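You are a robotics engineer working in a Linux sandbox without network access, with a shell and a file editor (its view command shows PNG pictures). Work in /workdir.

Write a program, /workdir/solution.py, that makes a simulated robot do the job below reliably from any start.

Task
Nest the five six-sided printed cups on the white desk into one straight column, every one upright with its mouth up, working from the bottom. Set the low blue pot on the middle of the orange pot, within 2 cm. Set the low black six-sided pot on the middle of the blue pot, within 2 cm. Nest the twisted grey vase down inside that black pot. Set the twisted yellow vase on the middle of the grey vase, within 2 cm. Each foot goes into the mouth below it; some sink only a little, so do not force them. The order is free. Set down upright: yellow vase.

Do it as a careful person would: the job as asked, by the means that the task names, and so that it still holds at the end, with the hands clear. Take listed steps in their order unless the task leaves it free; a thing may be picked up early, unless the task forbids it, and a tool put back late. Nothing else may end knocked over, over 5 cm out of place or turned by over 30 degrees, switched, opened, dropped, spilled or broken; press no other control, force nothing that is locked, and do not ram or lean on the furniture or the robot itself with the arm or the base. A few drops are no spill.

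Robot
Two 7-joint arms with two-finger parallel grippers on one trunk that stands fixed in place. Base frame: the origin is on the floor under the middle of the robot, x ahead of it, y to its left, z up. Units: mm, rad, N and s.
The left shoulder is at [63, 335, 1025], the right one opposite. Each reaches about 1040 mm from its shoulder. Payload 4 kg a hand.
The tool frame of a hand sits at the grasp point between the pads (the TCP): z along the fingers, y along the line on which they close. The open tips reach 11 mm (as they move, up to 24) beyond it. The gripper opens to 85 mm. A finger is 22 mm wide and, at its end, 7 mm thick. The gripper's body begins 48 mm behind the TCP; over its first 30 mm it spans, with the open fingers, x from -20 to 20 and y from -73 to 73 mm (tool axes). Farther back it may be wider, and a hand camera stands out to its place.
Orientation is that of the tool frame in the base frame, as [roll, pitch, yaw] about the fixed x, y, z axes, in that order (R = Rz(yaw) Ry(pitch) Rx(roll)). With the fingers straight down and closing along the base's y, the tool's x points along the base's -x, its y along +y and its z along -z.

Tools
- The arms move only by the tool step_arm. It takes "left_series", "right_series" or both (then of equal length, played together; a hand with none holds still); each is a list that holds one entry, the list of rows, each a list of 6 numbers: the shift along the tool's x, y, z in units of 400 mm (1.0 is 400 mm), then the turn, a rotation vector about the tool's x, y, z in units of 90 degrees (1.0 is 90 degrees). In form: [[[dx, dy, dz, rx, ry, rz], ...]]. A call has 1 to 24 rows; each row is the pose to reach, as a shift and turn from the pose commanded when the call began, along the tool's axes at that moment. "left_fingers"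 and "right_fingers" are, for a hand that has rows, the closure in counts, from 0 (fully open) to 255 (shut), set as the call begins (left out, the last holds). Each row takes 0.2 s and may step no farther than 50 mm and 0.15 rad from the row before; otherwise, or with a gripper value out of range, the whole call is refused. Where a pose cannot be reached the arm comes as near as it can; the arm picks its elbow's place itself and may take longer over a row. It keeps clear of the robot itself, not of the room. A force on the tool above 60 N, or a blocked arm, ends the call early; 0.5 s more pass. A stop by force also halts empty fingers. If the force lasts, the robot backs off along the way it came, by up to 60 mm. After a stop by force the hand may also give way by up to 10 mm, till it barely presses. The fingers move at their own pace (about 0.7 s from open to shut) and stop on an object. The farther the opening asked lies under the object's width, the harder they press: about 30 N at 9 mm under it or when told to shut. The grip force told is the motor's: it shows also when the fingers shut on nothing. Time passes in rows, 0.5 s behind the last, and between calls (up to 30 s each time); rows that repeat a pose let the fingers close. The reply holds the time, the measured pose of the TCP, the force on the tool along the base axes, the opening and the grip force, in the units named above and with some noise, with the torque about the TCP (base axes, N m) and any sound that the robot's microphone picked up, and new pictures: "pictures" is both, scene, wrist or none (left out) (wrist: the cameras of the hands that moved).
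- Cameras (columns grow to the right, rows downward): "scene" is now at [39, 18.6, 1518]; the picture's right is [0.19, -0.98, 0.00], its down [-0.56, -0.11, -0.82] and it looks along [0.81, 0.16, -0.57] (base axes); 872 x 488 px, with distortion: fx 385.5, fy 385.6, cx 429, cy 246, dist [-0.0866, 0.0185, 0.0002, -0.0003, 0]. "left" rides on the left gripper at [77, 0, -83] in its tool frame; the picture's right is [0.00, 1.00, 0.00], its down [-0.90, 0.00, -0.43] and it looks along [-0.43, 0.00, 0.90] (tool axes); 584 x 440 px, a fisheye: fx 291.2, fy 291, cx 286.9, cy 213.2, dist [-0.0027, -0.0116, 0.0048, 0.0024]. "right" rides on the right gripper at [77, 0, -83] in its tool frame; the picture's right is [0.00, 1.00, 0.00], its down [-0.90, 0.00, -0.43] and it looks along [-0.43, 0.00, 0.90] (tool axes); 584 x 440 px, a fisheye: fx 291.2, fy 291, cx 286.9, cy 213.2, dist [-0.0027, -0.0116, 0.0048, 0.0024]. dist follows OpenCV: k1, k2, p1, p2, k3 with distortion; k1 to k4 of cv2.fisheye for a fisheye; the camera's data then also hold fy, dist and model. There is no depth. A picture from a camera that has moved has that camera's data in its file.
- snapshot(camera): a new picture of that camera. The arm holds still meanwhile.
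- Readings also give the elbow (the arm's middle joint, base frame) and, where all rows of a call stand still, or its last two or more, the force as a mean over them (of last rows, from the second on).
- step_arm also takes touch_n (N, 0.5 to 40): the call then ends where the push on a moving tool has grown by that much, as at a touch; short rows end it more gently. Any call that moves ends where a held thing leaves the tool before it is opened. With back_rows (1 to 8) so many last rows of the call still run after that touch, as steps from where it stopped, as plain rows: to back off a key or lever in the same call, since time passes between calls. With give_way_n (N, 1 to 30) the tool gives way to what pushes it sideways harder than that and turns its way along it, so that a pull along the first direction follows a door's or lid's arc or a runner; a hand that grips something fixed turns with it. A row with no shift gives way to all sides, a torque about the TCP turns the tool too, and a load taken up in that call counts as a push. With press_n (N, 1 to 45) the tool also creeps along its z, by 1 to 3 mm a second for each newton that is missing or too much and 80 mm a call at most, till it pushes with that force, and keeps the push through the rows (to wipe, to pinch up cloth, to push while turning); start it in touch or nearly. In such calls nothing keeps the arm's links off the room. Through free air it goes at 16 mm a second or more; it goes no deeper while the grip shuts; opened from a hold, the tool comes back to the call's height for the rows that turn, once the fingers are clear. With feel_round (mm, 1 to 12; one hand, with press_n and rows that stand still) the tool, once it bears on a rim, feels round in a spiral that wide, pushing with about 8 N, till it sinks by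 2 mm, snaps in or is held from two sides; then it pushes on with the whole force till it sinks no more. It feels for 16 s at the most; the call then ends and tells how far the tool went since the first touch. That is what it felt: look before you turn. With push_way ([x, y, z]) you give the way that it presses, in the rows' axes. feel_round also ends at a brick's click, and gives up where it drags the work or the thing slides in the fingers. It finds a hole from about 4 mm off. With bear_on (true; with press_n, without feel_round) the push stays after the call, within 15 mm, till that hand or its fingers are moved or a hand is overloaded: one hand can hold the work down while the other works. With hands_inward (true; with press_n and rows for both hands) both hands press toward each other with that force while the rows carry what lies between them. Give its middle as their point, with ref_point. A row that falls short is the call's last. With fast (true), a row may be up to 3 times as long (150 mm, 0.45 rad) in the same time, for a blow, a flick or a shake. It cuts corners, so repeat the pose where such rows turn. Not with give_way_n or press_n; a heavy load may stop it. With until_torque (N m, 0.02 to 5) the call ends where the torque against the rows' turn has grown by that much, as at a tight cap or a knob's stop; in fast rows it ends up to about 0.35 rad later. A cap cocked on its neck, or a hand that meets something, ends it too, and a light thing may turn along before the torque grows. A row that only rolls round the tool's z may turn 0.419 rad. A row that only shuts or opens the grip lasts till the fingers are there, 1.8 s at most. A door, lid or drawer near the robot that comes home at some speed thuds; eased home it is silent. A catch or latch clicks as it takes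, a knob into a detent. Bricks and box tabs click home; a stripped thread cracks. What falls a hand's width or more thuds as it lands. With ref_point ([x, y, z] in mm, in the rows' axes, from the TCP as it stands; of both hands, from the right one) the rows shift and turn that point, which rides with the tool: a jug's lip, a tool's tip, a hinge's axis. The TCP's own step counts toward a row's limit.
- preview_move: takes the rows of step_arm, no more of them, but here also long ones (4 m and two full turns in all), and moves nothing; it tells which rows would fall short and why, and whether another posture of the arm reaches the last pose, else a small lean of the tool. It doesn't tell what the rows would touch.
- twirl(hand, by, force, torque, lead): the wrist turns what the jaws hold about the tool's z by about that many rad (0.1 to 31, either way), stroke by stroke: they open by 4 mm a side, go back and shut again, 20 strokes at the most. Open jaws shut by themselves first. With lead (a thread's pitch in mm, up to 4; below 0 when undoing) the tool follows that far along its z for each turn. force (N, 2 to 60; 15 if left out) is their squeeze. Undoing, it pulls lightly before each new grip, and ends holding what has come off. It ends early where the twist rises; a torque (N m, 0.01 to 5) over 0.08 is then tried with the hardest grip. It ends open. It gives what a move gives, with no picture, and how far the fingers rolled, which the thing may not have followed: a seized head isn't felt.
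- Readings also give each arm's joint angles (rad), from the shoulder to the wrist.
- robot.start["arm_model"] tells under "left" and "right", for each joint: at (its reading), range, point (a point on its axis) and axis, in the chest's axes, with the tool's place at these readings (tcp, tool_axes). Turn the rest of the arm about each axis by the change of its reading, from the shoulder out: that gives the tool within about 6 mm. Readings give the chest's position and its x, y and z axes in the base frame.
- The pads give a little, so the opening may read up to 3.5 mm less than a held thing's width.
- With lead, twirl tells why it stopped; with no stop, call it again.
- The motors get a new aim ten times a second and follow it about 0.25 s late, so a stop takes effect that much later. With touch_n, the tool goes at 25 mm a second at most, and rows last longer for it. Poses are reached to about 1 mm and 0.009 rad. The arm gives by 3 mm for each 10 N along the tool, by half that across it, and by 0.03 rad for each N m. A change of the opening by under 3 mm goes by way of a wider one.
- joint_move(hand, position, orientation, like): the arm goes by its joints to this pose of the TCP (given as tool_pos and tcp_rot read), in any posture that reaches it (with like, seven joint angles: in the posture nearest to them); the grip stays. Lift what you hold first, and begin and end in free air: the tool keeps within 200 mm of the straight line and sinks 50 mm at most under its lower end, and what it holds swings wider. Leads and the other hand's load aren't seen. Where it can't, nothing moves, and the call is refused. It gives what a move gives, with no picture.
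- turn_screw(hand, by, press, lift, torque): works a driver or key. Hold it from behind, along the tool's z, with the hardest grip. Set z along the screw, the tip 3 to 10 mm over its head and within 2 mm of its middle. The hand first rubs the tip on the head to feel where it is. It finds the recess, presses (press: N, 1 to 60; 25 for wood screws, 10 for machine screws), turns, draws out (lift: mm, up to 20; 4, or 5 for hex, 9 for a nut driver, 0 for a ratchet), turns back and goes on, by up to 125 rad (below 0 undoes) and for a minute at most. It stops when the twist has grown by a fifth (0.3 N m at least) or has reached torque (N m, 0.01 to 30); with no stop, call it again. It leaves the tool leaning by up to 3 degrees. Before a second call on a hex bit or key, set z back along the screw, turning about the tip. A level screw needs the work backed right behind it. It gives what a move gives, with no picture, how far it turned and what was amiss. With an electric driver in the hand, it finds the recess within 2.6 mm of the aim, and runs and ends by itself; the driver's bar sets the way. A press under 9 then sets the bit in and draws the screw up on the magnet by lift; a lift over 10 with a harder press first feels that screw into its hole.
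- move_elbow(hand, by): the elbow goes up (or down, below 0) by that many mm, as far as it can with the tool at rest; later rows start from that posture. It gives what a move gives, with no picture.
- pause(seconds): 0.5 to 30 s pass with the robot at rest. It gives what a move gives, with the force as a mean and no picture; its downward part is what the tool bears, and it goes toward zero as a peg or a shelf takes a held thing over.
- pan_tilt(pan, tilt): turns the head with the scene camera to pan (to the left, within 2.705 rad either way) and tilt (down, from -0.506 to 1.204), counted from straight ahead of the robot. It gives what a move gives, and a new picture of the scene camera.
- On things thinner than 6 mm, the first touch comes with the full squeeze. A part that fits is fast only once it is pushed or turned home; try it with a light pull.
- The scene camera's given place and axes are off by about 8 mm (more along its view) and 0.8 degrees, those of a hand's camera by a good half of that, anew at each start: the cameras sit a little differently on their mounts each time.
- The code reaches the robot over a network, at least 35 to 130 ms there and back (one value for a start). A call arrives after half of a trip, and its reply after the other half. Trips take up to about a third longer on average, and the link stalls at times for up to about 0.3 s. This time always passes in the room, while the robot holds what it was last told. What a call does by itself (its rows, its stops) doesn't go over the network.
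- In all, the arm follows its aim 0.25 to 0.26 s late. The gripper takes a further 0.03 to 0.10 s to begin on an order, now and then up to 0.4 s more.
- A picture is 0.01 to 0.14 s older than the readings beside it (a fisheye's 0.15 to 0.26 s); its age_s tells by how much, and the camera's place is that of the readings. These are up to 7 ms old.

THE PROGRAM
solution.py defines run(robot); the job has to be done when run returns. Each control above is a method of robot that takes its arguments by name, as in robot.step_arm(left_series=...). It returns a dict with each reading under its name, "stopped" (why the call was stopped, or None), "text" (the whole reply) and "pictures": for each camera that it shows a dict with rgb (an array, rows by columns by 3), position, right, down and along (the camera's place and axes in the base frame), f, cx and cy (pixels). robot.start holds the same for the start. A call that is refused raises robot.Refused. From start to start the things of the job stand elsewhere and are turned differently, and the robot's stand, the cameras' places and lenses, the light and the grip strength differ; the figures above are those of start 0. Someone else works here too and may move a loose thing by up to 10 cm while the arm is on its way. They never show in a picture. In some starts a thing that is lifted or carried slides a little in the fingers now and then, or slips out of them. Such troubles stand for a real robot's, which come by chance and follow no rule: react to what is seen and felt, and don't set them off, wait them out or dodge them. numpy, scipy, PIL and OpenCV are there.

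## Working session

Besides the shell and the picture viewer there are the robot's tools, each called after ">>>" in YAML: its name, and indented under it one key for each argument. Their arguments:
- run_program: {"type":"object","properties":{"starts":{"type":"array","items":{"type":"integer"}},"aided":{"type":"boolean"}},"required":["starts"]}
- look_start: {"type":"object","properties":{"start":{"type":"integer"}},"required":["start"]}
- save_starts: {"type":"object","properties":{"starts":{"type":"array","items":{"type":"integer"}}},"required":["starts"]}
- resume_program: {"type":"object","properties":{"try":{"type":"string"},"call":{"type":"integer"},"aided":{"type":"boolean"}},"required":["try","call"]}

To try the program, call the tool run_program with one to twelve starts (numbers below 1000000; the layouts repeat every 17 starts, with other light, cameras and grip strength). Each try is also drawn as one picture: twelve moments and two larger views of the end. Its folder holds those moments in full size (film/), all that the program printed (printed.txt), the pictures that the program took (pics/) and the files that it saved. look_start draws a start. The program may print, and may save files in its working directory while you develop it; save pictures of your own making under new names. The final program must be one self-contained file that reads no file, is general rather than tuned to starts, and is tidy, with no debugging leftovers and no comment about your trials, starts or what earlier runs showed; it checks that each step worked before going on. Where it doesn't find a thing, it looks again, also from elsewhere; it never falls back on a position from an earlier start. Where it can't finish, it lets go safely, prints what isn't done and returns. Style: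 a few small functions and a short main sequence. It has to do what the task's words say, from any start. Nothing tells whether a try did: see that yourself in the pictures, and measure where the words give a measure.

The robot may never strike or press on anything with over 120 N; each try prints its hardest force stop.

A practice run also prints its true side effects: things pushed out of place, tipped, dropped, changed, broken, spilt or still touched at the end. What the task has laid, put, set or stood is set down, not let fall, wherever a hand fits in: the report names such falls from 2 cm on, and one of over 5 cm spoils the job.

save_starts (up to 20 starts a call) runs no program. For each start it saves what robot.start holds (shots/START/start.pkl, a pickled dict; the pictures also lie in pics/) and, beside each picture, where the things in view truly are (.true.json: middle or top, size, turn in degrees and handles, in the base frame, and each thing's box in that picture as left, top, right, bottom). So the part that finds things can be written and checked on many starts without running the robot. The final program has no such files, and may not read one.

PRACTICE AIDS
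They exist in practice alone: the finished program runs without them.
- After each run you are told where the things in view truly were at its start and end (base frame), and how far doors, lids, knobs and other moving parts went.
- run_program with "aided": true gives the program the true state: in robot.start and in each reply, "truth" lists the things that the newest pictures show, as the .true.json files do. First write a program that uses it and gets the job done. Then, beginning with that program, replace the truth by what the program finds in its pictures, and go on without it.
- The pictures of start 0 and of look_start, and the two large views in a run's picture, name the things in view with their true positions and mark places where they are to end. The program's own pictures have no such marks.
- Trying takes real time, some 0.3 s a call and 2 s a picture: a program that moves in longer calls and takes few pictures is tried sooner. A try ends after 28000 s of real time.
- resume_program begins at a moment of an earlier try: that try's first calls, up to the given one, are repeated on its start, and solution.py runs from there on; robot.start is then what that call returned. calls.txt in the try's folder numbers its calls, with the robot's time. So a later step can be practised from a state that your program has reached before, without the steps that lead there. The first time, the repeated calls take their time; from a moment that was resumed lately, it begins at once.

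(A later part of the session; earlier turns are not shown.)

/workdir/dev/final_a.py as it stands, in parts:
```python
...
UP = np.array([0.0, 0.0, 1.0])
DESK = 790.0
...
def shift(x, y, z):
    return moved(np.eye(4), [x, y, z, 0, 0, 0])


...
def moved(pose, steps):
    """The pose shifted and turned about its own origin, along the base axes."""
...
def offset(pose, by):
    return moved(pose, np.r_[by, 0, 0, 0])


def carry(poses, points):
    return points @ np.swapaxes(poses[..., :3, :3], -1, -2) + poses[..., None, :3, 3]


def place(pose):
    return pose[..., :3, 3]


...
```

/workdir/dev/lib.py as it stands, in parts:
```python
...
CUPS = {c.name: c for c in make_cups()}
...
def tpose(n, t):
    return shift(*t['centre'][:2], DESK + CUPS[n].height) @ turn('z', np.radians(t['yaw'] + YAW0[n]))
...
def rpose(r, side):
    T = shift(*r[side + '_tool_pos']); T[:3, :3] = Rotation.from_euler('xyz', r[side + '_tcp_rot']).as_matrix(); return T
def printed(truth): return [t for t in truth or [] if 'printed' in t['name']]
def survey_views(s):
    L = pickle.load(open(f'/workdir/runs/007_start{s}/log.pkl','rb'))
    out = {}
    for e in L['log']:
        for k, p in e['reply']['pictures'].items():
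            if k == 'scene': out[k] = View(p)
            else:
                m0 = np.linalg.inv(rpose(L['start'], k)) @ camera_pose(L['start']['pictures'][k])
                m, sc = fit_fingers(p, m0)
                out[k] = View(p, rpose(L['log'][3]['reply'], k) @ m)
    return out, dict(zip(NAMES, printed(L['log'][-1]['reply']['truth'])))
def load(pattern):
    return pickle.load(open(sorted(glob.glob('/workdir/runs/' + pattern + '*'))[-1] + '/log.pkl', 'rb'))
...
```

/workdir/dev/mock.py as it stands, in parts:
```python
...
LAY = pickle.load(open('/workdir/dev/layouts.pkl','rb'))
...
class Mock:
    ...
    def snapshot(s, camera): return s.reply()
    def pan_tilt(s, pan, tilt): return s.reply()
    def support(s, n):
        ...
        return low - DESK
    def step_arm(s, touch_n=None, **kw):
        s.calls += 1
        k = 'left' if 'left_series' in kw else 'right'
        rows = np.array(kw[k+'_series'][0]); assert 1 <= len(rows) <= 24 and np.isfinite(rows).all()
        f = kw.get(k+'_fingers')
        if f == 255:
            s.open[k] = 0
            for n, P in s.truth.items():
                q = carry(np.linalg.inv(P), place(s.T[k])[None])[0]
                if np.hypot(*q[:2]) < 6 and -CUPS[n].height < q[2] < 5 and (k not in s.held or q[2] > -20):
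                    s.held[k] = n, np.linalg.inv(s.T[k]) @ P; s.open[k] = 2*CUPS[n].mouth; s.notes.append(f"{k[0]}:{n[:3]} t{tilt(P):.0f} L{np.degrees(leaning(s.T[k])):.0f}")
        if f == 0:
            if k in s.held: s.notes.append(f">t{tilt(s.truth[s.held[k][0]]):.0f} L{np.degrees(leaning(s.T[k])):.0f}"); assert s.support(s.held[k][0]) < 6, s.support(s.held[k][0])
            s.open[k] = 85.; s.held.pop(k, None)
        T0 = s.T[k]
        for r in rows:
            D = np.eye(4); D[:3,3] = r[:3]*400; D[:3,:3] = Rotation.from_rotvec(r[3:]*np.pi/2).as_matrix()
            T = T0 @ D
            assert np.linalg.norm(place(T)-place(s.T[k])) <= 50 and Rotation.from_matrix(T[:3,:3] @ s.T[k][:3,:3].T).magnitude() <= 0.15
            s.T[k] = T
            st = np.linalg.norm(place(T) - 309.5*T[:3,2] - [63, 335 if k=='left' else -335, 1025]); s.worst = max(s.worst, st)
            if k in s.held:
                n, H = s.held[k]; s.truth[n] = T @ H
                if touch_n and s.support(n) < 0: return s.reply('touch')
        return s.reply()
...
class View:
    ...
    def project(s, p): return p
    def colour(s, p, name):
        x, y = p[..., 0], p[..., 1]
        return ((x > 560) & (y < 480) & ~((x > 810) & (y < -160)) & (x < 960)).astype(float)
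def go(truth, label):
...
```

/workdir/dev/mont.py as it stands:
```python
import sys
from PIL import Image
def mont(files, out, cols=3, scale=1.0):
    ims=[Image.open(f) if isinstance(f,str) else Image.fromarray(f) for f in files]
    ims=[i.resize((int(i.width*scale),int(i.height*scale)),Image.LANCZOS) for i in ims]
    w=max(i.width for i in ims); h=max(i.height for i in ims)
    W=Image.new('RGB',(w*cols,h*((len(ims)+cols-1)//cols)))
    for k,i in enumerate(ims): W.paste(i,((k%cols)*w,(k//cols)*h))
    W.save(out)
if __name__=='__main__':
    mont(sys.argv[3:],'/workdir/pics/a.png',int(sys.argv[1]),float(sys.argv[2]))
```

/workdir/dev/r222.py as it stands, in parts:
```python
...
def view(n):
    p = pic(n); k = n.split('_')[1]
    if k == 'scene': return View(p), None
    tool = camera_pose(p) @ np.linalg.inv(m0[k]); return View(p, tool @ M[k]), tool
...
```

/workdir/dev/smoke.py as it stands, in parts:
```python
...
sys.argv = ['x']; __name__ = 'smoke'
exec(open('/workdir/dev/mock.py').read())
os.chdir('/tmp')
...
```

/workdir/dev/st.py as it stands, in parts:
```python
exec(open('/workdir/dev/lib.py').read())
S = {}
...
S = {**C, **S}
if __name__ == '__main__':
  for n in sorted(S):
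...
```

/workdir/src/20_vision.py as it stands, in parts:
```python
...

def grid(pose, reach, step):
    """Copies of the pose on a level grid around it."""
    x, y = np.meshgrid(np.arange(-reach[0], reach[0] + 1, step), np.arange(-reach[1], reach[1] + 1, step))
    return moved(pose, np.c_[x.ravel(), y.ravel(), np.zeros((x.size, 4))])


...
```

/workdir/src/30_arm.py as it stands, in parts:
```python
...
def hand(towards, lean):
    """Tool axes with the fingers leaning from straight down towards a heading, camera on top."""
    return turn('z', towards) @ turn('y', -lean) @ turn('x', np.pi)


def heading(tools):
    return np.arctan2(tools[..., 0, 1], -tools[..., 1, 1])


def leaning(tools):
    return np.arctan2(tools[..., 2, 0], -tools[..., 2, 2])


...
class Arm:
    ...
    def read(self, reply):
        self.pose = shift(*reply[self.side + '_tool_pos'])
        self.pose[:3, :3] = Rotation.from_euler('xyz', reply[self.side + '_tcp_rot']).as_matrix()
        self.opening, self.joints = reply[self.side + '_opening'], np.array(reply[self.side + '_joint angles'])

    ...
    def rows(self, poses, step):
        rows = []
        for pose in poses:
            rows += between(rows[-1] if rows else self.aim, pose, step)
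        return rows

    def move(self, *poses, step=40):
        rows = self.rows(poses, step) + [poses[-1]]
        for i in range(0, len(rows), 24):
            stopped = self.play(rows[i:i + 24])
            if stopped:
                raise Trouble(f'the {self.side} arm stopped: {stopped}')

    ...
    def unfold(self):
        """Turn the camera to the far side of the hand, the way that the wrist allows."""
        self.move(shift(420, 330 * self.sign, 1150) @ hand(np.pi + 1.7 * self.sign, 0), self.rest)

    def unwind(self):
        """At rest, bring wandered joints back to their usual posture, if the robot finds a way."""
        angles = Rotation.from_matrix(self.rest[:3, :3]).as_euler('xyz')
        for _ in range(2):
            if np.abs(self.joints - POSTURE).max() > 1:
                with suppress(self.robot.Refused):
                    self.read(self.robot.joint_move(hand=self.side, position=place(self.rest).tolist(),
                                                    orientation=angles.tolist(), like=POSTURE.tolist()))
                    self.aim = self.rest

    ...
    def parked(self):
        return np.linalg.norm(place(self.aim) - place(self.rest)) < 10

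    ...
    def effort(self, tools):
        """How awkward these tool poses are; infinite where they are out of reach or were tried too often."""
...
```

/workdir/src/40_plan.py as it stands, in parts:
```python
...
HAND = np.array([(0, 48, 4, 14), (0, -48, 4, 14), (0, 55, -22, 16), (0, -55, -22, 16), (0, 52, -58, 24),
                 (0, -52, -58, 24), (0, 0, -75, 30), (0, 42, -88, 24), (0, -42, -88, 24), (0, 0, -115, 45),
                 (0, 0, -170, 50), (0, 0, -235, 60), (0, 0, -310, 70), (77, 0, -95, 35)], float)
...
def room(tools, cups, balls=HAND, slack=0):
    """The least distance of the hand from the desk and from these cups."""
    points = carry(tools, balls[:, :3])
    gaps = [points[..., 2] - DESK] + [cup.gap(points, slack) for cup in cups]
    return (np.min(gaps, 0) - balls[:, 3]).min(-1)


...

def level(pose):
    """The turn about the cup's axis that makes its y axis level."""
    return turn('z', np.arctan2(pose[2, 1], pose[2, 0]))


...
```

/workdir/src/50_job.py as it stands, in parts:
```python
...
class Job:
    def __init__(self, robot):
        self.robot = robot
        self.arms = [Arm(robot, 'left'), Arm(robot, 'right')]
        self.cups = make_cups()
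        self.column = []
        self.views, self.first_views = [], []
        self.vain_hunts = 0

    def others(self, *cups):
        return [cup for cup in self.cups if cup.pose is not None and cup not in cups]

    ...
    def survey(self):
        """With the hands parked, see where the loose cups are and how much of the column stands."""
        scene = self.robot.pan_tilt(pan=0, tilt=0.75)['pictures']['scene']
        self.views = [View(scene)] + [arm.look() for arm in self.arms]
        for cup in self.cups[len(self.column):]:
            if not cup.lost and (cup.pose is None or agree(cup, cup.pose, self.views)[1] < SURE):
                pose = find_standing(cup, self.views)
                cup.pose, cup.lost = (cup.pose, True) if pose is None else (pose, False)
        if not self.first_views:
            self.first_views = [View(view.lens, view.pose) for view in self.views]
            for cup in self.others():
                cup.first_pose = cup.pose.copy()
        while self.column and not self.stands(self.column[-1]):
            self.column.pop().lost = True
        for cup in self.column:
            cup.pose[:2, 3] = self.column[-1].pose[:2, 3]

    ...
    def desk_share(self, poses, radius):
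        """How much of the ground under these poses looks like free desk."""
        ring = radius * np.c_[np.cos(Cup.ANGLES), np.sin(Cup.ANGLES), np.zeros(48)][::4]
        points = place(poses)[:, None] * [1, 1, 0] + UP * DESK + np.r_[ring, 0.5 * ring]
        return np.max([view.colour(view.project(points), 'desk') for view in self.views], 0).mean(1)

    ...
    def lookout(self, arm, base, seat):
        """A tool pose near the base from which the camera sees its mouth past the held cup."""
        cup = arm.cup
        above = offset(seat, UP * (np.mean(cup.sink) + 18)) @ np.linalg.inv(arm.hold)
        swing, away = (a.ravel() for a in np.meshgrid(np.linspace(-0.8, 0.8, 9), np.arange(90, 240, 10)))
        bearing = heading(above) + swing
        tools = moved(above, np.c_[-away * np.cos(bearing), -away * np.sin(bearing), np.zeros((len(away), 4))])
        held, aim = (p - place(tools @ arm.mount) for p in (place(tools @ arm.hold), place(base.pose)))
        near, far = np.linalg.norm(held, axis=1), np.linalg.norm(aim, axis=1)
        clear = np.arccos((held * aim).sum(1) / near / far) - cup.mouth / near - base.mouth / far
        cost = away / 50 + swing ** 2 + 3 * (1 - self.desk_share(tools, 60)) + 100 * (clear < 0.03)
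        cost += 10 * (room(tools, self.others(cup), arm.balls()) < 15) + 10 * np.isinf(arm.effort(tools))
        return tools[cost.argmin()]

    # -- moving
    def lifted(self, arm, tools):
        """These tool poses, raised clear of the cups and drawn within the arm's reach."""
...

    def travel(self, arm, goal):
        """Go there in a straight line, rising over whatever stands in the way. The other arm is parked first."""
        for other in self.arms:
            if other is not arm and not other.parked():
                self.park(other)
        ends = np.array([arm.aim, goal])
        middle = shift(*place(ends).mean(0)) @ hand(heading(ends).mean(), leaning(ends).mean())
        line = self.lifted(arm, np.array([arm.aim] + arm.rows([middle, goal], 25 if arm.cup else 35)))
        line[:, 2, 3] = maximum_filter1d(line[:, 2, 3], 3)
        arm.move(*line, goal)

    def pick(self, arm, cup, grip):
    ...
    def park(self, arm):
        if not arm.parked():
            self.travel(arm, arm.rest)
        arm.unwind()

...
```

```bash
cd /workdir && cat > dev/top.py <<'EOF'
exec(open('/workdir/dev/lib.py').read())
import os
def first_survey(L):
    log = L['log']
    i = next(i for i, e in enumerate(log) if e['call'] == 'pan_tilt')
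    views = [View(log[i]['reply']['pictures']['scene'])]
    for e in log[i + 1:i + 3]:
        for k, p in e['reply']['pictures'].items(): views.append(View(p))
    return views
X, Y = np.meshgrid(np.arange(1100, 440, -2.5), np.arange(700, -700, -2.5), indexing='ij')
PTS = np.dstack([X, Y, 0 * X + DESK])
def px(p): return int((700 - p[1]) / 2.5), int((1100 - p[0]) / 2.5)
def topview(view): return cv2.remap(view.rgb, view.project(PTS).astype('float32'), None, cv2.INTER_LINEAR).astype('uint8')
def carries(L):
    out, cur, pose = [], None, {k: rpose(L['start'], k) for k in ('left', 'right')}
    for e in L['log']:
        if e['call'] == 'step_arm':
            k = 'left' if 'left_series' in e['kw'] else 'right'
            f = e['kw'].get(k + '_fingers')
            if f == 255: cur = []
            elif f == 0 and cur is not None: out.append(np.array(cur)); cur = None
            elif cur is not None: cur += list(carry(pose[k], np.array(e['kw'][k + '_series'][0])[:, :3] * 400))
        for k in pose:
            if k + '_tool_pos' in e['reply']: pose[k] = rpose(e['reply'], k)
    return out
def latest():
    by = {}
    for f in sorted(glob.glob('/workdir/runs/01[2-9]*/log.pkl')):
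        by[int(f.split('start')[1].split('/')[0]) % 17] = f
    return by
if __name__ == '__main__':
    ims, keep = [], {}
    for k, f in sorted(latest().items()):
        L = pickle.load(open(f, 'rb')); V = first_survey(L)
        keep[k] = [(v.lens, v.pose) for v in V]
        im = topview(V[0]).copy()
        for c in carries(L):
            if len(c): cv2.polylines(im, [np.array([px(p) for p in c])], False, (255, 0, 0), 1)
        cv2.putText(im, f'{k} {f[14:26]}', (5, 255), 0, 0.6, (0, 255, 0), 2)
        ims.append(im)
    pickle.dump(keep, open('/workdir/dev/surveys.pkl', 'wb'))
    ims += [0 * ims[0]] * (-len(ims) % 3)
    cv2.imwrite('/workdir/pics/top.png', np.vstack([np.hstack(ims[i:i + 3]) for i in range(0, len(ims), 3)])[..., ::-1])
    print(len(keep))
EOF
python3 dev/top.py
```

```text
17
```

View /workdir/pics/top.png

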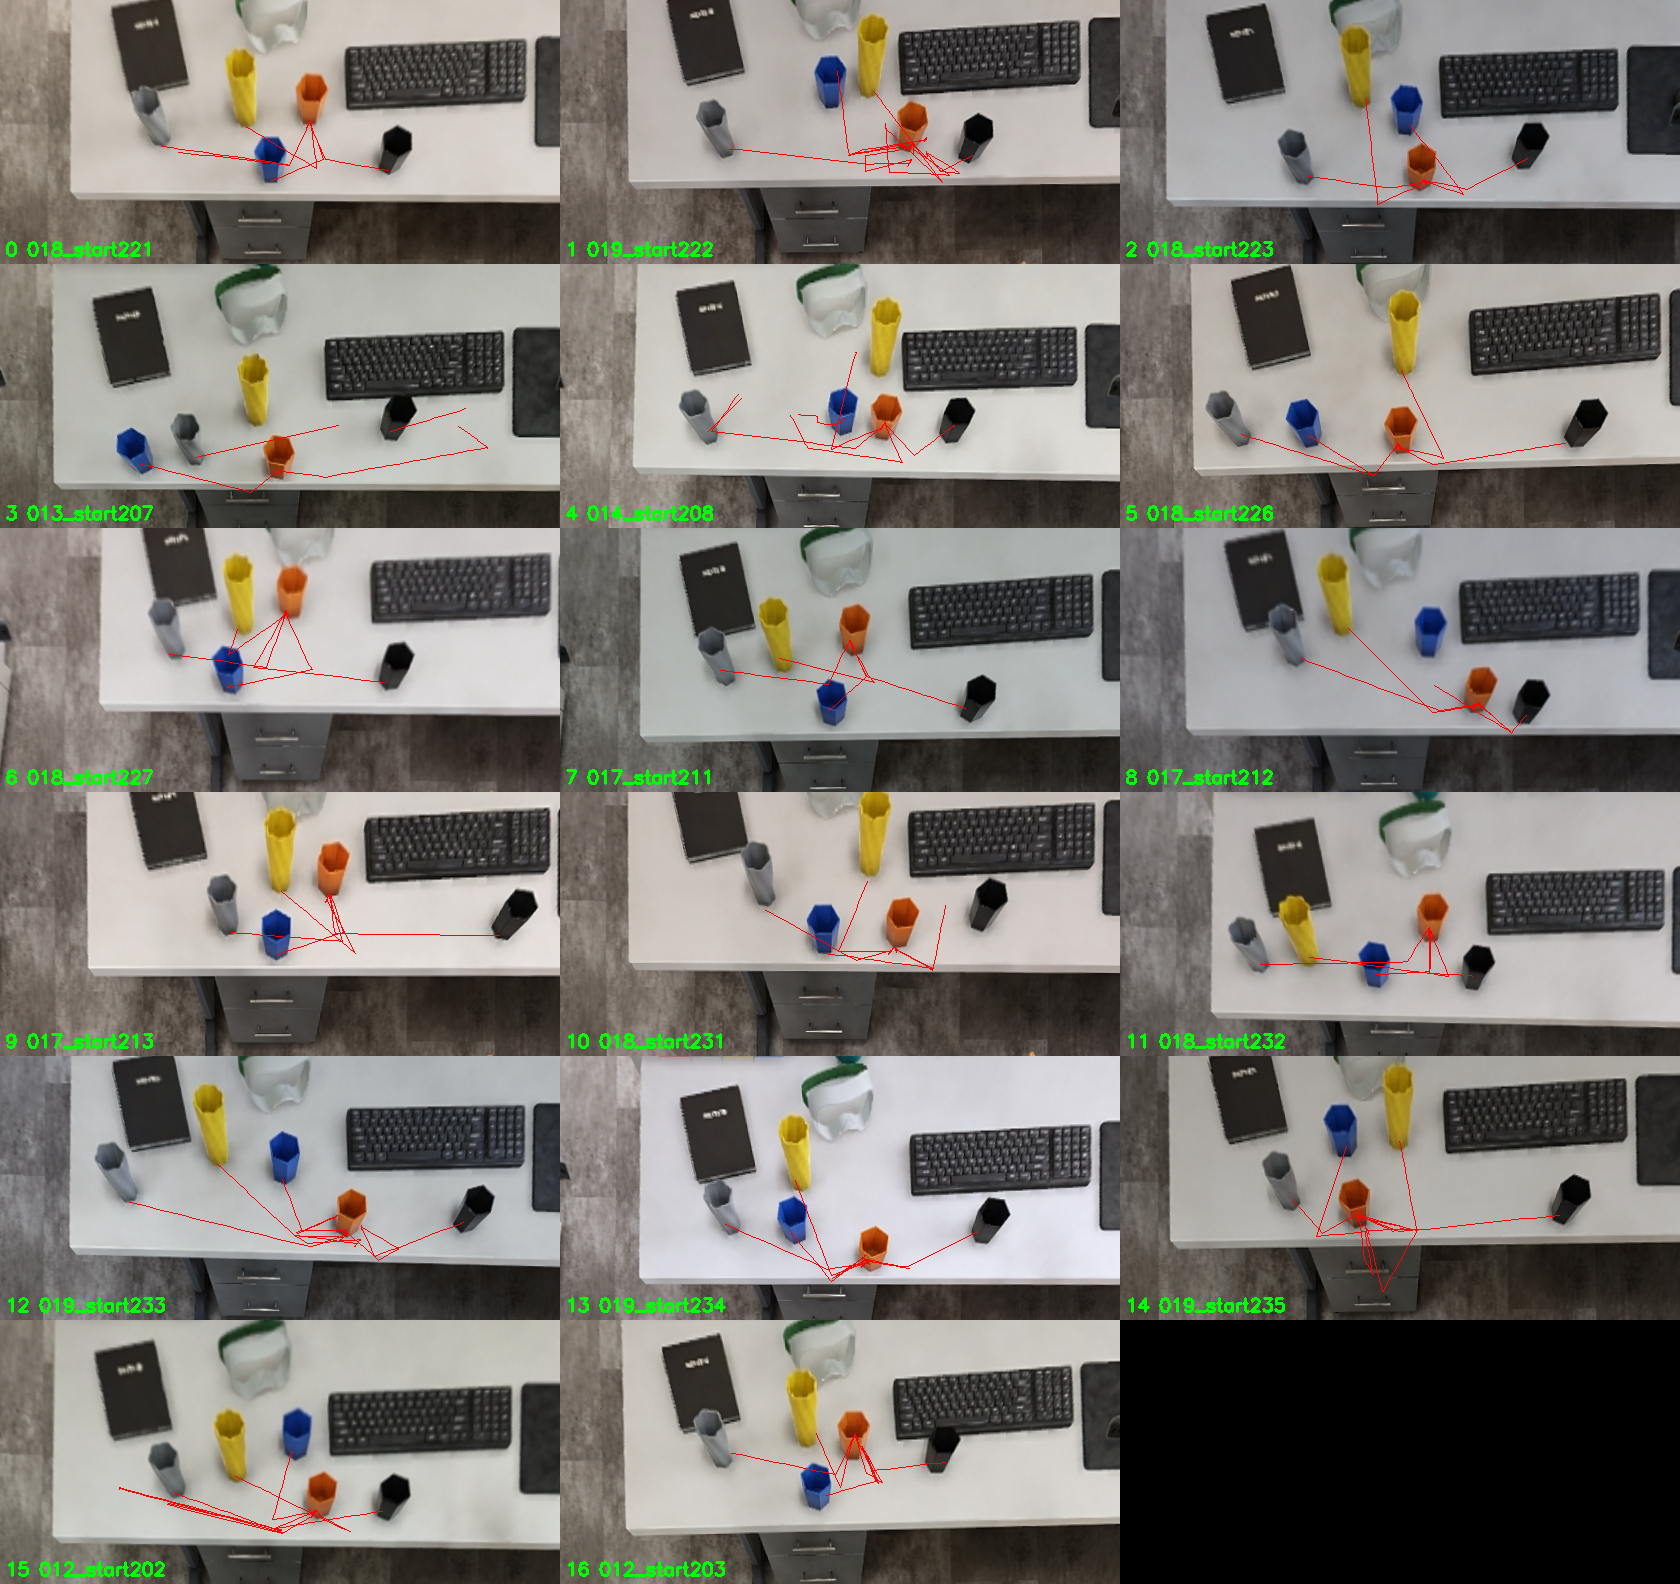

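```bash
cd /workdir && cat dev/sub.py dev/ev.py && cat > dev/edge.py <<'EOF'
exec(open('/workdir/dev/lib.py').read())
from collections import defaultdict
def front_edge(view):
    x, y = np.meshgrid(np.arange(400, 800, 5), np.arange(-400, 300, 10))
    shares = view.colour(view.project(np.dstack([x, y, np.full(x.shape, DESK)])), 'desk').mean(0)
    return x[0, np.argmax(shares > 0.6)], shares
import json, os
from PIL import Image
R = defaultdict(list)
for d in sorted(glob.glob('/workdir/runs/0[12]*')):
    try: i = next(int(l.split()[0]) for l in open(d + '/calls.txt') if 'pan_tilt' in l)
    except Exception: continue
    f = f'{d}/pics/{i:03d}_scene'
    if not os.path.exists(f + '.png'): continue
    p = json.load(open(f + '.json')); p['rgb'] = np.array(Image.open(f + '.png').convert('RGB'))
    e, sh = front_edge(View(p)); k = (e - 400) // 5
    R[int(d.split('start')[1]) % 17].append(f'{e}({sh[:max(k - 8, 1)].max():.1f},{sh[k + 4:k + 8].min():.1f})')
for k in sorted(R): print(k, *R[k])
EOF
python3 dev/edge.py
```

```text
def sub(p, *pairs):
    s = open(p).read()
    for a, b in pairs:
        assert s.count(a) == 1, (p, a, s.count(a))
        s = s.replace(a, b)
    open(p, 'w').write(s)
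exec(open('/workdir/dev/lib.py').read())
def near(truth, cup, pose):
    mid = carry(pose, np.array([[0,0,-cup.height/2]]))[0]
    T = printed(truth)
    if not T: return ''
    t = min(T, key=lambda t: np.linalg.norm(mid - t['centre']))
    return f"err {np.round(mid - t['centre'],1)} tt{t['tilt']}"
def show(d, only=None):
    L = pickle.load(open(d + '/log.pkl', 'rb'))
    print('==', d, len(L['log']), 'calls')
    for e in L['ev']:
        i, t, k = e[:3]
        if only and k not in only: continue
        if k == 'spot':
            fn, n, before, pose, sc, vp, truth = e[3:]
            print(i, t, fn, n, 'none' if pose is None else f"s{sc:.2f} d{np.round(place(pose)-place(before),1)} tilt{tilt(pose):.1f} {near(truth, CUPS[n], pose)}")
        elif k == 'survey':
            print(i, t, 'survey col', e[3], ' '.join(f"{n[:3]}{'None' if p is None else place(p).round().astype(int).tolist()}" + ('' if p is None or tilt(p) < 6 else f't{tilt(p):.0f}') for n, p in e[4].items()))
        elif k == 'insert':
            n, side, p, b, H, F, st = e[3:]
            print(i, t, 'INSERT', n, side, f'sunk {b[2,3]-p[2,3]+H:.1f} off {np.round(place(p)-place(b),1)[:2]} F{F}', 'touch' if st else 'no touch')
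        else: print(i, t, *e[2:])
if __name__ == '__main__':
    only = sys.argv[2].split(',') if len(sys.argv) > 2 else None
    for f in sorted(glob.glob('/workdir/runs/' + sys.argv[1] + '*/log.pkl')): show(f[:-8], only)
```

```bash
cd /workdir && ls runs/023_start316/pics | head -12; ls runs/018_start223/pics | head; cat runs/023_start316/pics/*scene.json | head -c 600
```

```text
000_left.json
000_left.png
000_right.json
000_right.png
000_scene.json
000_scene.png
007_scene.json
007_scene.png
008_left.json
008_left.png
009_right.json
009_right.png
000_left.json
000_left.png
000_right.json
000_right.png
000_scene.json
000_scene.png
007_scene.json
007_scene.png
008_left.json
008_left.png
{"position": [21.5, -27.6, 1492.0], "right": [-0.3358, -0.9419, 0.0], "down": [-0.7356, 0.2622, -0.6247], "along": [0.5884, -0.2097, -0.7809], "f": 403.1, "cx": 429.0, "cy": 246.0, "fy": 403.2, "dist": [-0.0866, 0.0185, 0.0002, -0.0003, 0], "model": "radial", "age_s": 0.031}{"position": [34.6, 0.1, 1504.7], "right": [0.0009, -1.0, 0.0], "down": [-0.681, -0.0006, -0.7323], "along": [0.7323, 0.0006, -0.681], "f": 403.1, "cx": 429.0, "cy": 246.0, "fy": 403.2, "dist": [-0.0866, 0.0185, 0.0002, -0.0003, 0], "model": "radial", "age_s": 0.042}{"position": [34.6, 0.1, 1504.7], "right": [0.001, -1.0, 0
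```

```bash
cd /workdir && python3 - <<'EOF'
from dev.sub import sub
sub('dev/edge.py', ("""    try: i = next(int(l.split()[0]) for l in open(d + '/calls.txt') if 'pan_tilt' in l)
    except Exception: continue
    f = f'{d}/pics/{i:03d}_scene'
    if not os.path.exists(f + '.png'): continue
""", """    f = sorted(glob.glob(d + '/pics/*_scene.png'))
    if len(f) < 2: continue
    f = f[1][:-4]
"""))
EOF
python3 dev/edge.py
```

```text
0 585(0.1,1.0) 580(0.0,1.0) 580(0.1,1.0) 605(0.0,1.0) 575(0.0,1.0) 575(0.0,1.0)
1 625(0.0,1.0) 625(0.0,1.0) 625(0.0,1.0) 640(0.1,1.0) 640(0.1,1.0) 650(0.1,1.0) 630(0.1,1.0)
2 585(0.0,1.0) 585(0.0,1.0) 585(0.0,1.0) 580(0.0,1.0)
3 540(0.0,0.9) 535(0.0,0.9) 560(0.1,0.9) 525(0.1,0.9)
4 585(0.1,1.0) 575(0.1,1.0) 575(0.1,1.0) 565(0.0,1.0) 580(0.0,1.0) 585(0.0,1.0)
5 585(0.1,0.9) 590(0.1,1.0) 590(0.2,1.0)
6 635(0.1,1.0) 645(0.0,1.0) 645(0.0,1.0) 650(0.1,1.0)
7 575(0.1,1.0) 575(0.1,1.0) 600(0.1,1.0) 580(0.0,1.0) 595(0.2,1.0)
8 590(0.0,0.9) 590(0.0,0.9) 580(0.0,0.9) 585(0.0,0.9) 560(0.0,0.9)
9 645(0.1,1.0) 645(0.1,1.0) 630(0.0,1.0)
10 630(0.0,1.0) 630(0.0,1.0) 655(0.1,1.0) 635(0.0,1.0)
11 525(0.0,1.0) 525(0.0,1.0) 530(0.1,1.0) 515(0.0,1.0)
12 570(0.0,1.0) 570(0.1,1.0) 595(0.1,1.0) 585(0.0,1.0)
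13 525(0.0,0.9) 525(0.0,0.9) 535(0.0,0.9) 535(0.0,1.0) 555(0.0,1.0)
14 640(0.1,1.0) 640(0.0,1.0) 640(0.0,1.0) 640(0.0,1.0) 635(0.0,1.0) 635(0.0,1.0) 625(0.1,1.0)
15 540(0.0,1.0) 540(0.0,1.0) 555(0.0,1.0) 540(0.1,1.0)
16 580(0.0,1.0) 580(0.0,1.0) 580(0.0,1.0) 605(0.0,1.0)
```

```bash
cd /workdir && python3 - <<'EOF'
from dev.sub import sub
sub('src/30_arm.py', ('''        self.move(shift(420, 330 * self.sign, 1150) @ hand(np.pi + 1.7 * self.sign, 0), self.rest)
''', '''        way = self.sign * np.sign(self.joints[6])
        with suppress(Trouble):
            self.move(shift(420, 330 * self.sign, 1150) @ hand(np.pi + 1.7 * way, 0), self.rest)
        self.unwind()
'''), ('''        """At rest, bring wandered joints back to their usual posture, if the robot finds a way."""''',
       '''        """In free air, bring wandered joints back to their posture at rest, if the robot finds a way."""'''))
sub('src/20_vision.py', ('''def grid(pose, reach, step):''', '''def front_edge(view):
    """How far ahead of the robot the white desk begins."""
    x, y = np.meshgrid(np.arange(400, 800, 5), np.arange(-400, 300, 10))
    shares = view.colour(view.project(np.dstack([x, y, np.full(x.shape, DESK)])), 'desk').mean(0)
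    return x[0, np.argmax(shares > 0.6)]


def grid(pose, reach, step):'''))
sub('src/50_job.py', ('''        self.vain_hunts = 0

''', '''        self.edge, self.vain_hunts = None, 0

'''), ('''            for cup in self.others():
                cup.first_pose''', '''            self.edge = front_edge(self.views[0])
            for cup in self.others():
                cup.first_pose'''),
('''        """A tool pose near the base from which the camera sees its mouth past the held cup."""
        cup = arm.cup
        above = offset(seat, UP * (np.mean(cup.sink) + 18)) @ np.linalg.inv(arm.hold)
        swing, away = (a.ravel() for a in np.meshgrid(np.linspace(-0.8, 0.8, 9), np.arange(90, 240, 10)))
        bearing = heading(above) + swing
        tools = moved(above, np.c_[-away * np.cos(bearing), -away * np.sin(bearing), np.zeros((len(away), 4))])
        held, aim = (p - place(tools @ arm.mount) for p in (place(tools @ arm.hold), place(base.pose)))
        near, far = np.linalg.norm(held, axis=1), np.linalg.norm(aim, axis=1)
        clear = np.arccos((held * aim).sum(1) / near / far) - cup.mouth / near - base.mouth / far
        cost = away / 50 + swing ** 2 + 3 * (1 - self.desk_share(tools, 60)) + 100 * (clear < 0.03)
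        cost += 10 * (room(tools, self.others(cup), arm.balls()) < 15) + 10 * np.isinf(arm.effort(tools))
        return tools[cost.argmin()]
''', '''        """A tool pose near the base and away from the desk's edge, from which the camera sees the base's mouth."""
        cup = arm.cup
        above = offset(seat, UP * (np.mean(cup.sink) + 18)) @ np.linalg.inv(arm.hold)
        swing, away = (a.ravel() for a in np.meshgrid(np.linspace(-1.6, 1.6, 33), np.arange(90, 240, 10)))
        bearing = heading(above) + swing
        tools = moved(above, np.c_[-away * np.cos(bearing), -away * np.sin(bearing), np.zeros((len(away), 4))])
        cost = away / 50 + swing ** 2 + np.linalg.norm(place(tools) - place(arm.aim), axis=1) / 100
        cost += 20 * np.exp(np.minimum(self.edge - tools[:, 0, 3], 0) / 50) + 100 * hidden(arm, tools, base)
        cost += 30 * (room(tools, self.others(cup), arm.balls()) < 15) + 30 * np.isinf(arm.effort(tools))
        return tools[cost.argmin()]
'''),
('''    def travel(self, arm, goal):
        """Go there in a straight line, rising over whatever stands in the way. The other arm is parked first."""
        for other in self.arms:
            if other is not arm and not other.parked():
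                self.park(other)
        ends = np.array([arm.aim, goal])
        middle = shift(*place(ends).mean(0)) @ hand(heading(ends).mean(), leaning(ends).mean())
        line = self.lifted(arm, np.array([arm.aim] + arm.rows([middle, goal], 25 if arm.cup else 35)))
        line[:, 2, 3] = maximum_filter1d(line[:, 2, 3], 3)
        arm.move(*line, goal)
''', '''    def glide(self, arm, goal):
        """Go there, rising over whatever stands in the way and keeping a held cup well back from the desk's edge."""
        ends = np.array([arm.aim, goal])
        middle = shift(*place(ends).mean(0)) @ hand(heading(ends).mean(), leaning(ends).mean())
        line = np.array([arm.aim] + arm.rows([middle, goal], 25 if arm.cup else 35))
        if arm.cup:
            from_ends = np.linalg.norm(place(line)[:, None] - place(ends), axis=-1).min(1)
            line[:, 0, 3] += np.clip(self.edge + 160 - line[:, 0, 3], 0, from_ends)
        line = self.lifted(arm, line)
        line[:, 2, 3] = maximum_filter1d(line[:, 2, 3], 3)
        arm.move(*line, goal)

    def travel(self, arm, goal):
        """Go there with the other arm out of the way."""
        for other in self.arms:
            if other is not arm and not other.parked():
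                self.park(other)
        self.glide(arm, goal)
'''), ('''            self.travel(arm, arm.rest)''', '''            self.glide(arm, arm.rest)'''))
sub('src/40_plan.py', ('''def level(pose):''', '''def hidden(arm, tools, base):
    """Whether, at these tool poses, the base's mouth is far off the camera's axis or behind a finger or the held cup."""
    balls = np.r_[HAND[:6], [[*place(arm.hold), arm.cup.mouth]]]
    blocks = carry(np.linalg.inv(arm.mount), balls[:, :3])
    mouth = place(np.linalg.inv(tools @ arm.mount) @ base.pose)
    near, far = np.linalg.norm(blocks, axis=1), np.linalg.norm(mouth, axis=1)
    apart = np.arccos(mouth @ blocks.T / np.outer(far, near)) - balls[:, 3] / near
    return (apart.min(1) < base.mouth / far + 0.03) | (mouth[:, 2] < 0.7 * far)


def level(pose):'''))
EOF
dev/build.sh && cat > dev/m2.py <<'EOF'
__name__ = 'x'
exec(open('/workdir/dev/mock.py').read())
SV = pickle.load(open('/workdir/dev/surveys.pkl', 'rb'))
EDGE = [580, 630, 585, 540, 578, 590, 645, 580, 585, 640, 635, 525, 578, 532, 637, 543, 583]
src = open('/workdir/dev/top.py').read()
exec(src[src.index('X, Y ='):src.index('def carries')])
ns = {}; exec(open('/workdir/dev/lib.py').read(), ns)
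ims = []
_lo = Job.lookout
def lo(self, arm, base, seat):
    T = _lo(self, arm, base, seat); d = place(base.pose) - place(T)
    print(f"   {arm.side[0]} {arm.cup.name:6} D {T[0,3]-self.edge:.0f} (col {base.pose[0,3]-self.edge:.0f}) away {np.hypot(*d[:2]):.0f} swing {np.angle((d[0]+1j*d[1])/np.exp(1j*heading(T))):.1f} hid {hidden(arm, T[None], base)[0]} off {np.degrees(np.arccos((lambda m: m[2]/np.linalg.norm(m))(place(np.linalg.inv(T @ arm.mount) @ base.pose)))):.0f}", end='', file=sys.stderr)
    return T
Job.lookout = lo
_sa = Mock.step_arm
def sa(s, **kw):
    k = 'left' if 'left_series' in kw else 'right'
    if k in s.held: PATH.append(np.r_[place(s.T[k])[None], carry(s.T[k], np.array(kw[k + '_series'][0])[:, :3] * 400)])
    return _sa(s, **kw)
Mock.step_arm = sa
for i in range(17):
    PATH = []
    front_edge = lambda v: EDGE[i]
    go({n: tpose(n, LAY[i][n]) for n in CUPS}, str(i)); print(file=sys.stderr)
    im = topview(ns['View'](*SV[i][0])).copy()
    for c in PATH: cv2.polylines(im, [np.array([px(p) for p in c])], False, (255, 0, 0), 1)
    cv2.putText(im, f'{i}', (5, 255), 0, 0.6, (0, 255, 0), 2); ims.append(im)
ims += [0 * ims[0]] * (-len(ims) % 3)
cv2.imwrite('/workdir/pics/top2.png', np.vstack([np.hstack(ims[i:i + 3]) for i in range(0, len(ims), 3)])[..., ::-1])
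EOF
python3 -u dev/m2.py 2>&1 | cut -c1-330
```

```text
878 solution.py
   r blue   D 116 (col 214) away 100 swing -0.4 hid False off 18   r black  D 158 (col 214) away 100 swing 0.5 hid False off 19   l grey   D 181 (col 214) away 120 swing -0.8 hid False off 21   r yellow D 167 (col 214) away 120 swing 0.7 hid False off 170  OK 53 st652 0s  4

   l blue   D 170 (col 111) away 140 swing -1.2 hid False off 35   r black  D 109 (col 111) away 150 swing 1.4 hid False off 40   l grey   D 152 (col 111) away 160 swing -1.2 hid False off 35   r yellow D 108 (col 111) away 190 swing 1.4 hid False off 401  OK 53 st665 0s  4

   l blue   D 131 (col 65) away 150 swing -1.4 hid False off 41   r black  D 137 (col 65) away 170 swing 1.5 hid False off 45   l grey   D 136 (col 65) away 160 swing -1.4 hid False off 38   l yellow D 138 (col 65) away 170 swing -1.3 hid False off 362  OK 53 st649 0s  4

   l blue   D 67 (col 46) away 130 swing -1.3 hid False off 36   r black  D 120 (col 46) away 170 swing 1.5 hid False off 45   r grey   D 114 (col 46) away 190 swing 1.5 hid False off 43   l yellow D 112 (col 46) away 180 swing -1.6 hid False off 403  OK 53 st655 0s  4

   l blue   D 129 (col 125) away 110 swing -1.0 hid False off 28   r black  D 122 (col 125) away 130 swing 1.2 hid False off 34   l grey   D 119 (col 125) away 100 swing -0.9 hid False off 21   r yellow D 101 (col 125) away 110 swing 1.0 hid False off 224  OK 53 st693 0s  4

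   l blue   D 135 (col 58) away 170 swing -1.5 hid False off 45   r black  D 116 (col 58) away 170 swing 1.5 hid False off 45   l grey   D 113 (col 58) away 190 swing -1.5 hid False off 44   l yellow D 136 (col 58) away 210 swing -1.5 hid False off 455  OK 53 st648 0s  4

   r blue   D 117 (col 245) away 140 swing -0.9 hid False off 28   l black  D 130 (col 245) away 140 swing 0.9 hid False off 28   l grey   D 184 (col 245) away 130 swing -0.7 hid False off 19   l yellow D 187 (col 245) away 150 swing -0.7 hid False off 206  OK 54 st687 0s  4

   r blue   D 139 (col 238) away 100 swing -0.2 hid False off 17   r black  D 179 (col 238) away 100 swing 0.5 hid False off 19   l grey   D 186 (col 238) away 120 swing -0.6 hid False off 18   l yellow D 187 (col 238) away 120 swing -0.7 hid False off 187  OK 53 st677 0s  4

   r blue   D 99 (col 76) away 170 swing 1.5 hid False off 45   r black  D 114 (col 76) away 170 swing 1.5 hid False off 45   l grey   D 139 (col 76) away 140 swing -1.2 hid False off 32   l yellow D 154 (col 76) away 170 swing -1.3 hid False off 368  OK 53 st670 0s  4

   r blue   D 137 (col 207) away 100 swing 0.5 hid False off 19   r black  D 154 (col 207) away 120 swing 0.9 hid False off 26   r grey   D 152 (col 207) away 120 swing 0.8 hid False off 21   l yellow D 140 (col 207) away 180 swing -0.7 hid False off 229  OK 53 st657 0s  4

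   r blue   D 111 (col 77) away 150 swing 1.4 hid False off 40   r black  D 118 (col 77) away 170 swing 1.5 hid False off 45   l grey   D 150 (col 77) away 160 swing -1.4 hid False off 38   l yellow D 134 (col 77) away 200 swing -1.3 hid False off 4010  OK 53 st674 0s  4

   r blue   D 152 (col 234) away 100 swing 0.1 hid False off 16   r black  D 166 (col 234) away 100 swing 0.4 hid False off 18   l grey   D 192 (col 234) away 100 swing -0.6 hid False off 17   r yellow D 152 (col 234) away 120 swing 0.4 hid False off 1211  OK 53 st673 0s  4

   l blue   D 150 (col 90) away 140 swing -1.3 hid False off 38   r black  D 119 (col 90) away 170 swing 1.5 hid False off 45   l grey   D 137 (col 90) away 140 swing -1.2 hid False off 32   l yellow D 161 (col 90) away 170 swing -1.2 hid False off 3412  OK 53 st652 0s  4

   l blue   D 140 (col 60) away 170 swing -1.5 hid False off 45   r black  D 142 (col 60) away 170 swing 1.5 hid False off 45   l grey   D 145 (col 60) away 160 swing -1.4 hid False off 38   l yellow D 130 (col 60) away 180 swing -1.5 hid False off 4013  OK 53 st612 0s  4

   l blue   D 33 (col 64) away 130 swing -1.0 hid False off 30   r black  D 135 (col 64) away 160 swing 1.4 hid False off 42   l grey   D 113 (col 64) away 190 swing -1.5 hid False off 44   r yellow D 157 (col 64) away 210 swing 1.4 hid False off 4314  OK 53 st651 0s  4

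   l blue   D 104 (col 84) away 110 swing -1.0 hid False off 28   l black  D 121 (col 84) away 130 swing -1.2 hid False off 34   l grey   D 136 (col 84) away 140 swing -1.2 hid False off 32   l yellow D 141 (col 84) away 150 swing -1.3 hid False off 3315  OK 53 st678 0s  4

   r blue   D 153 (col 200) away 100 swing 0.5 hid False off 19   r black  D 169 (col 200) away 110 swing 0.8 hid False off 25   l grey   D 185 (col 200) away 120 swing -0.8 hid False off 21   l yellow D 175 (col 200) away 120 swing -0.8 hid False off 2016  OK 53 st662 0s  4
```

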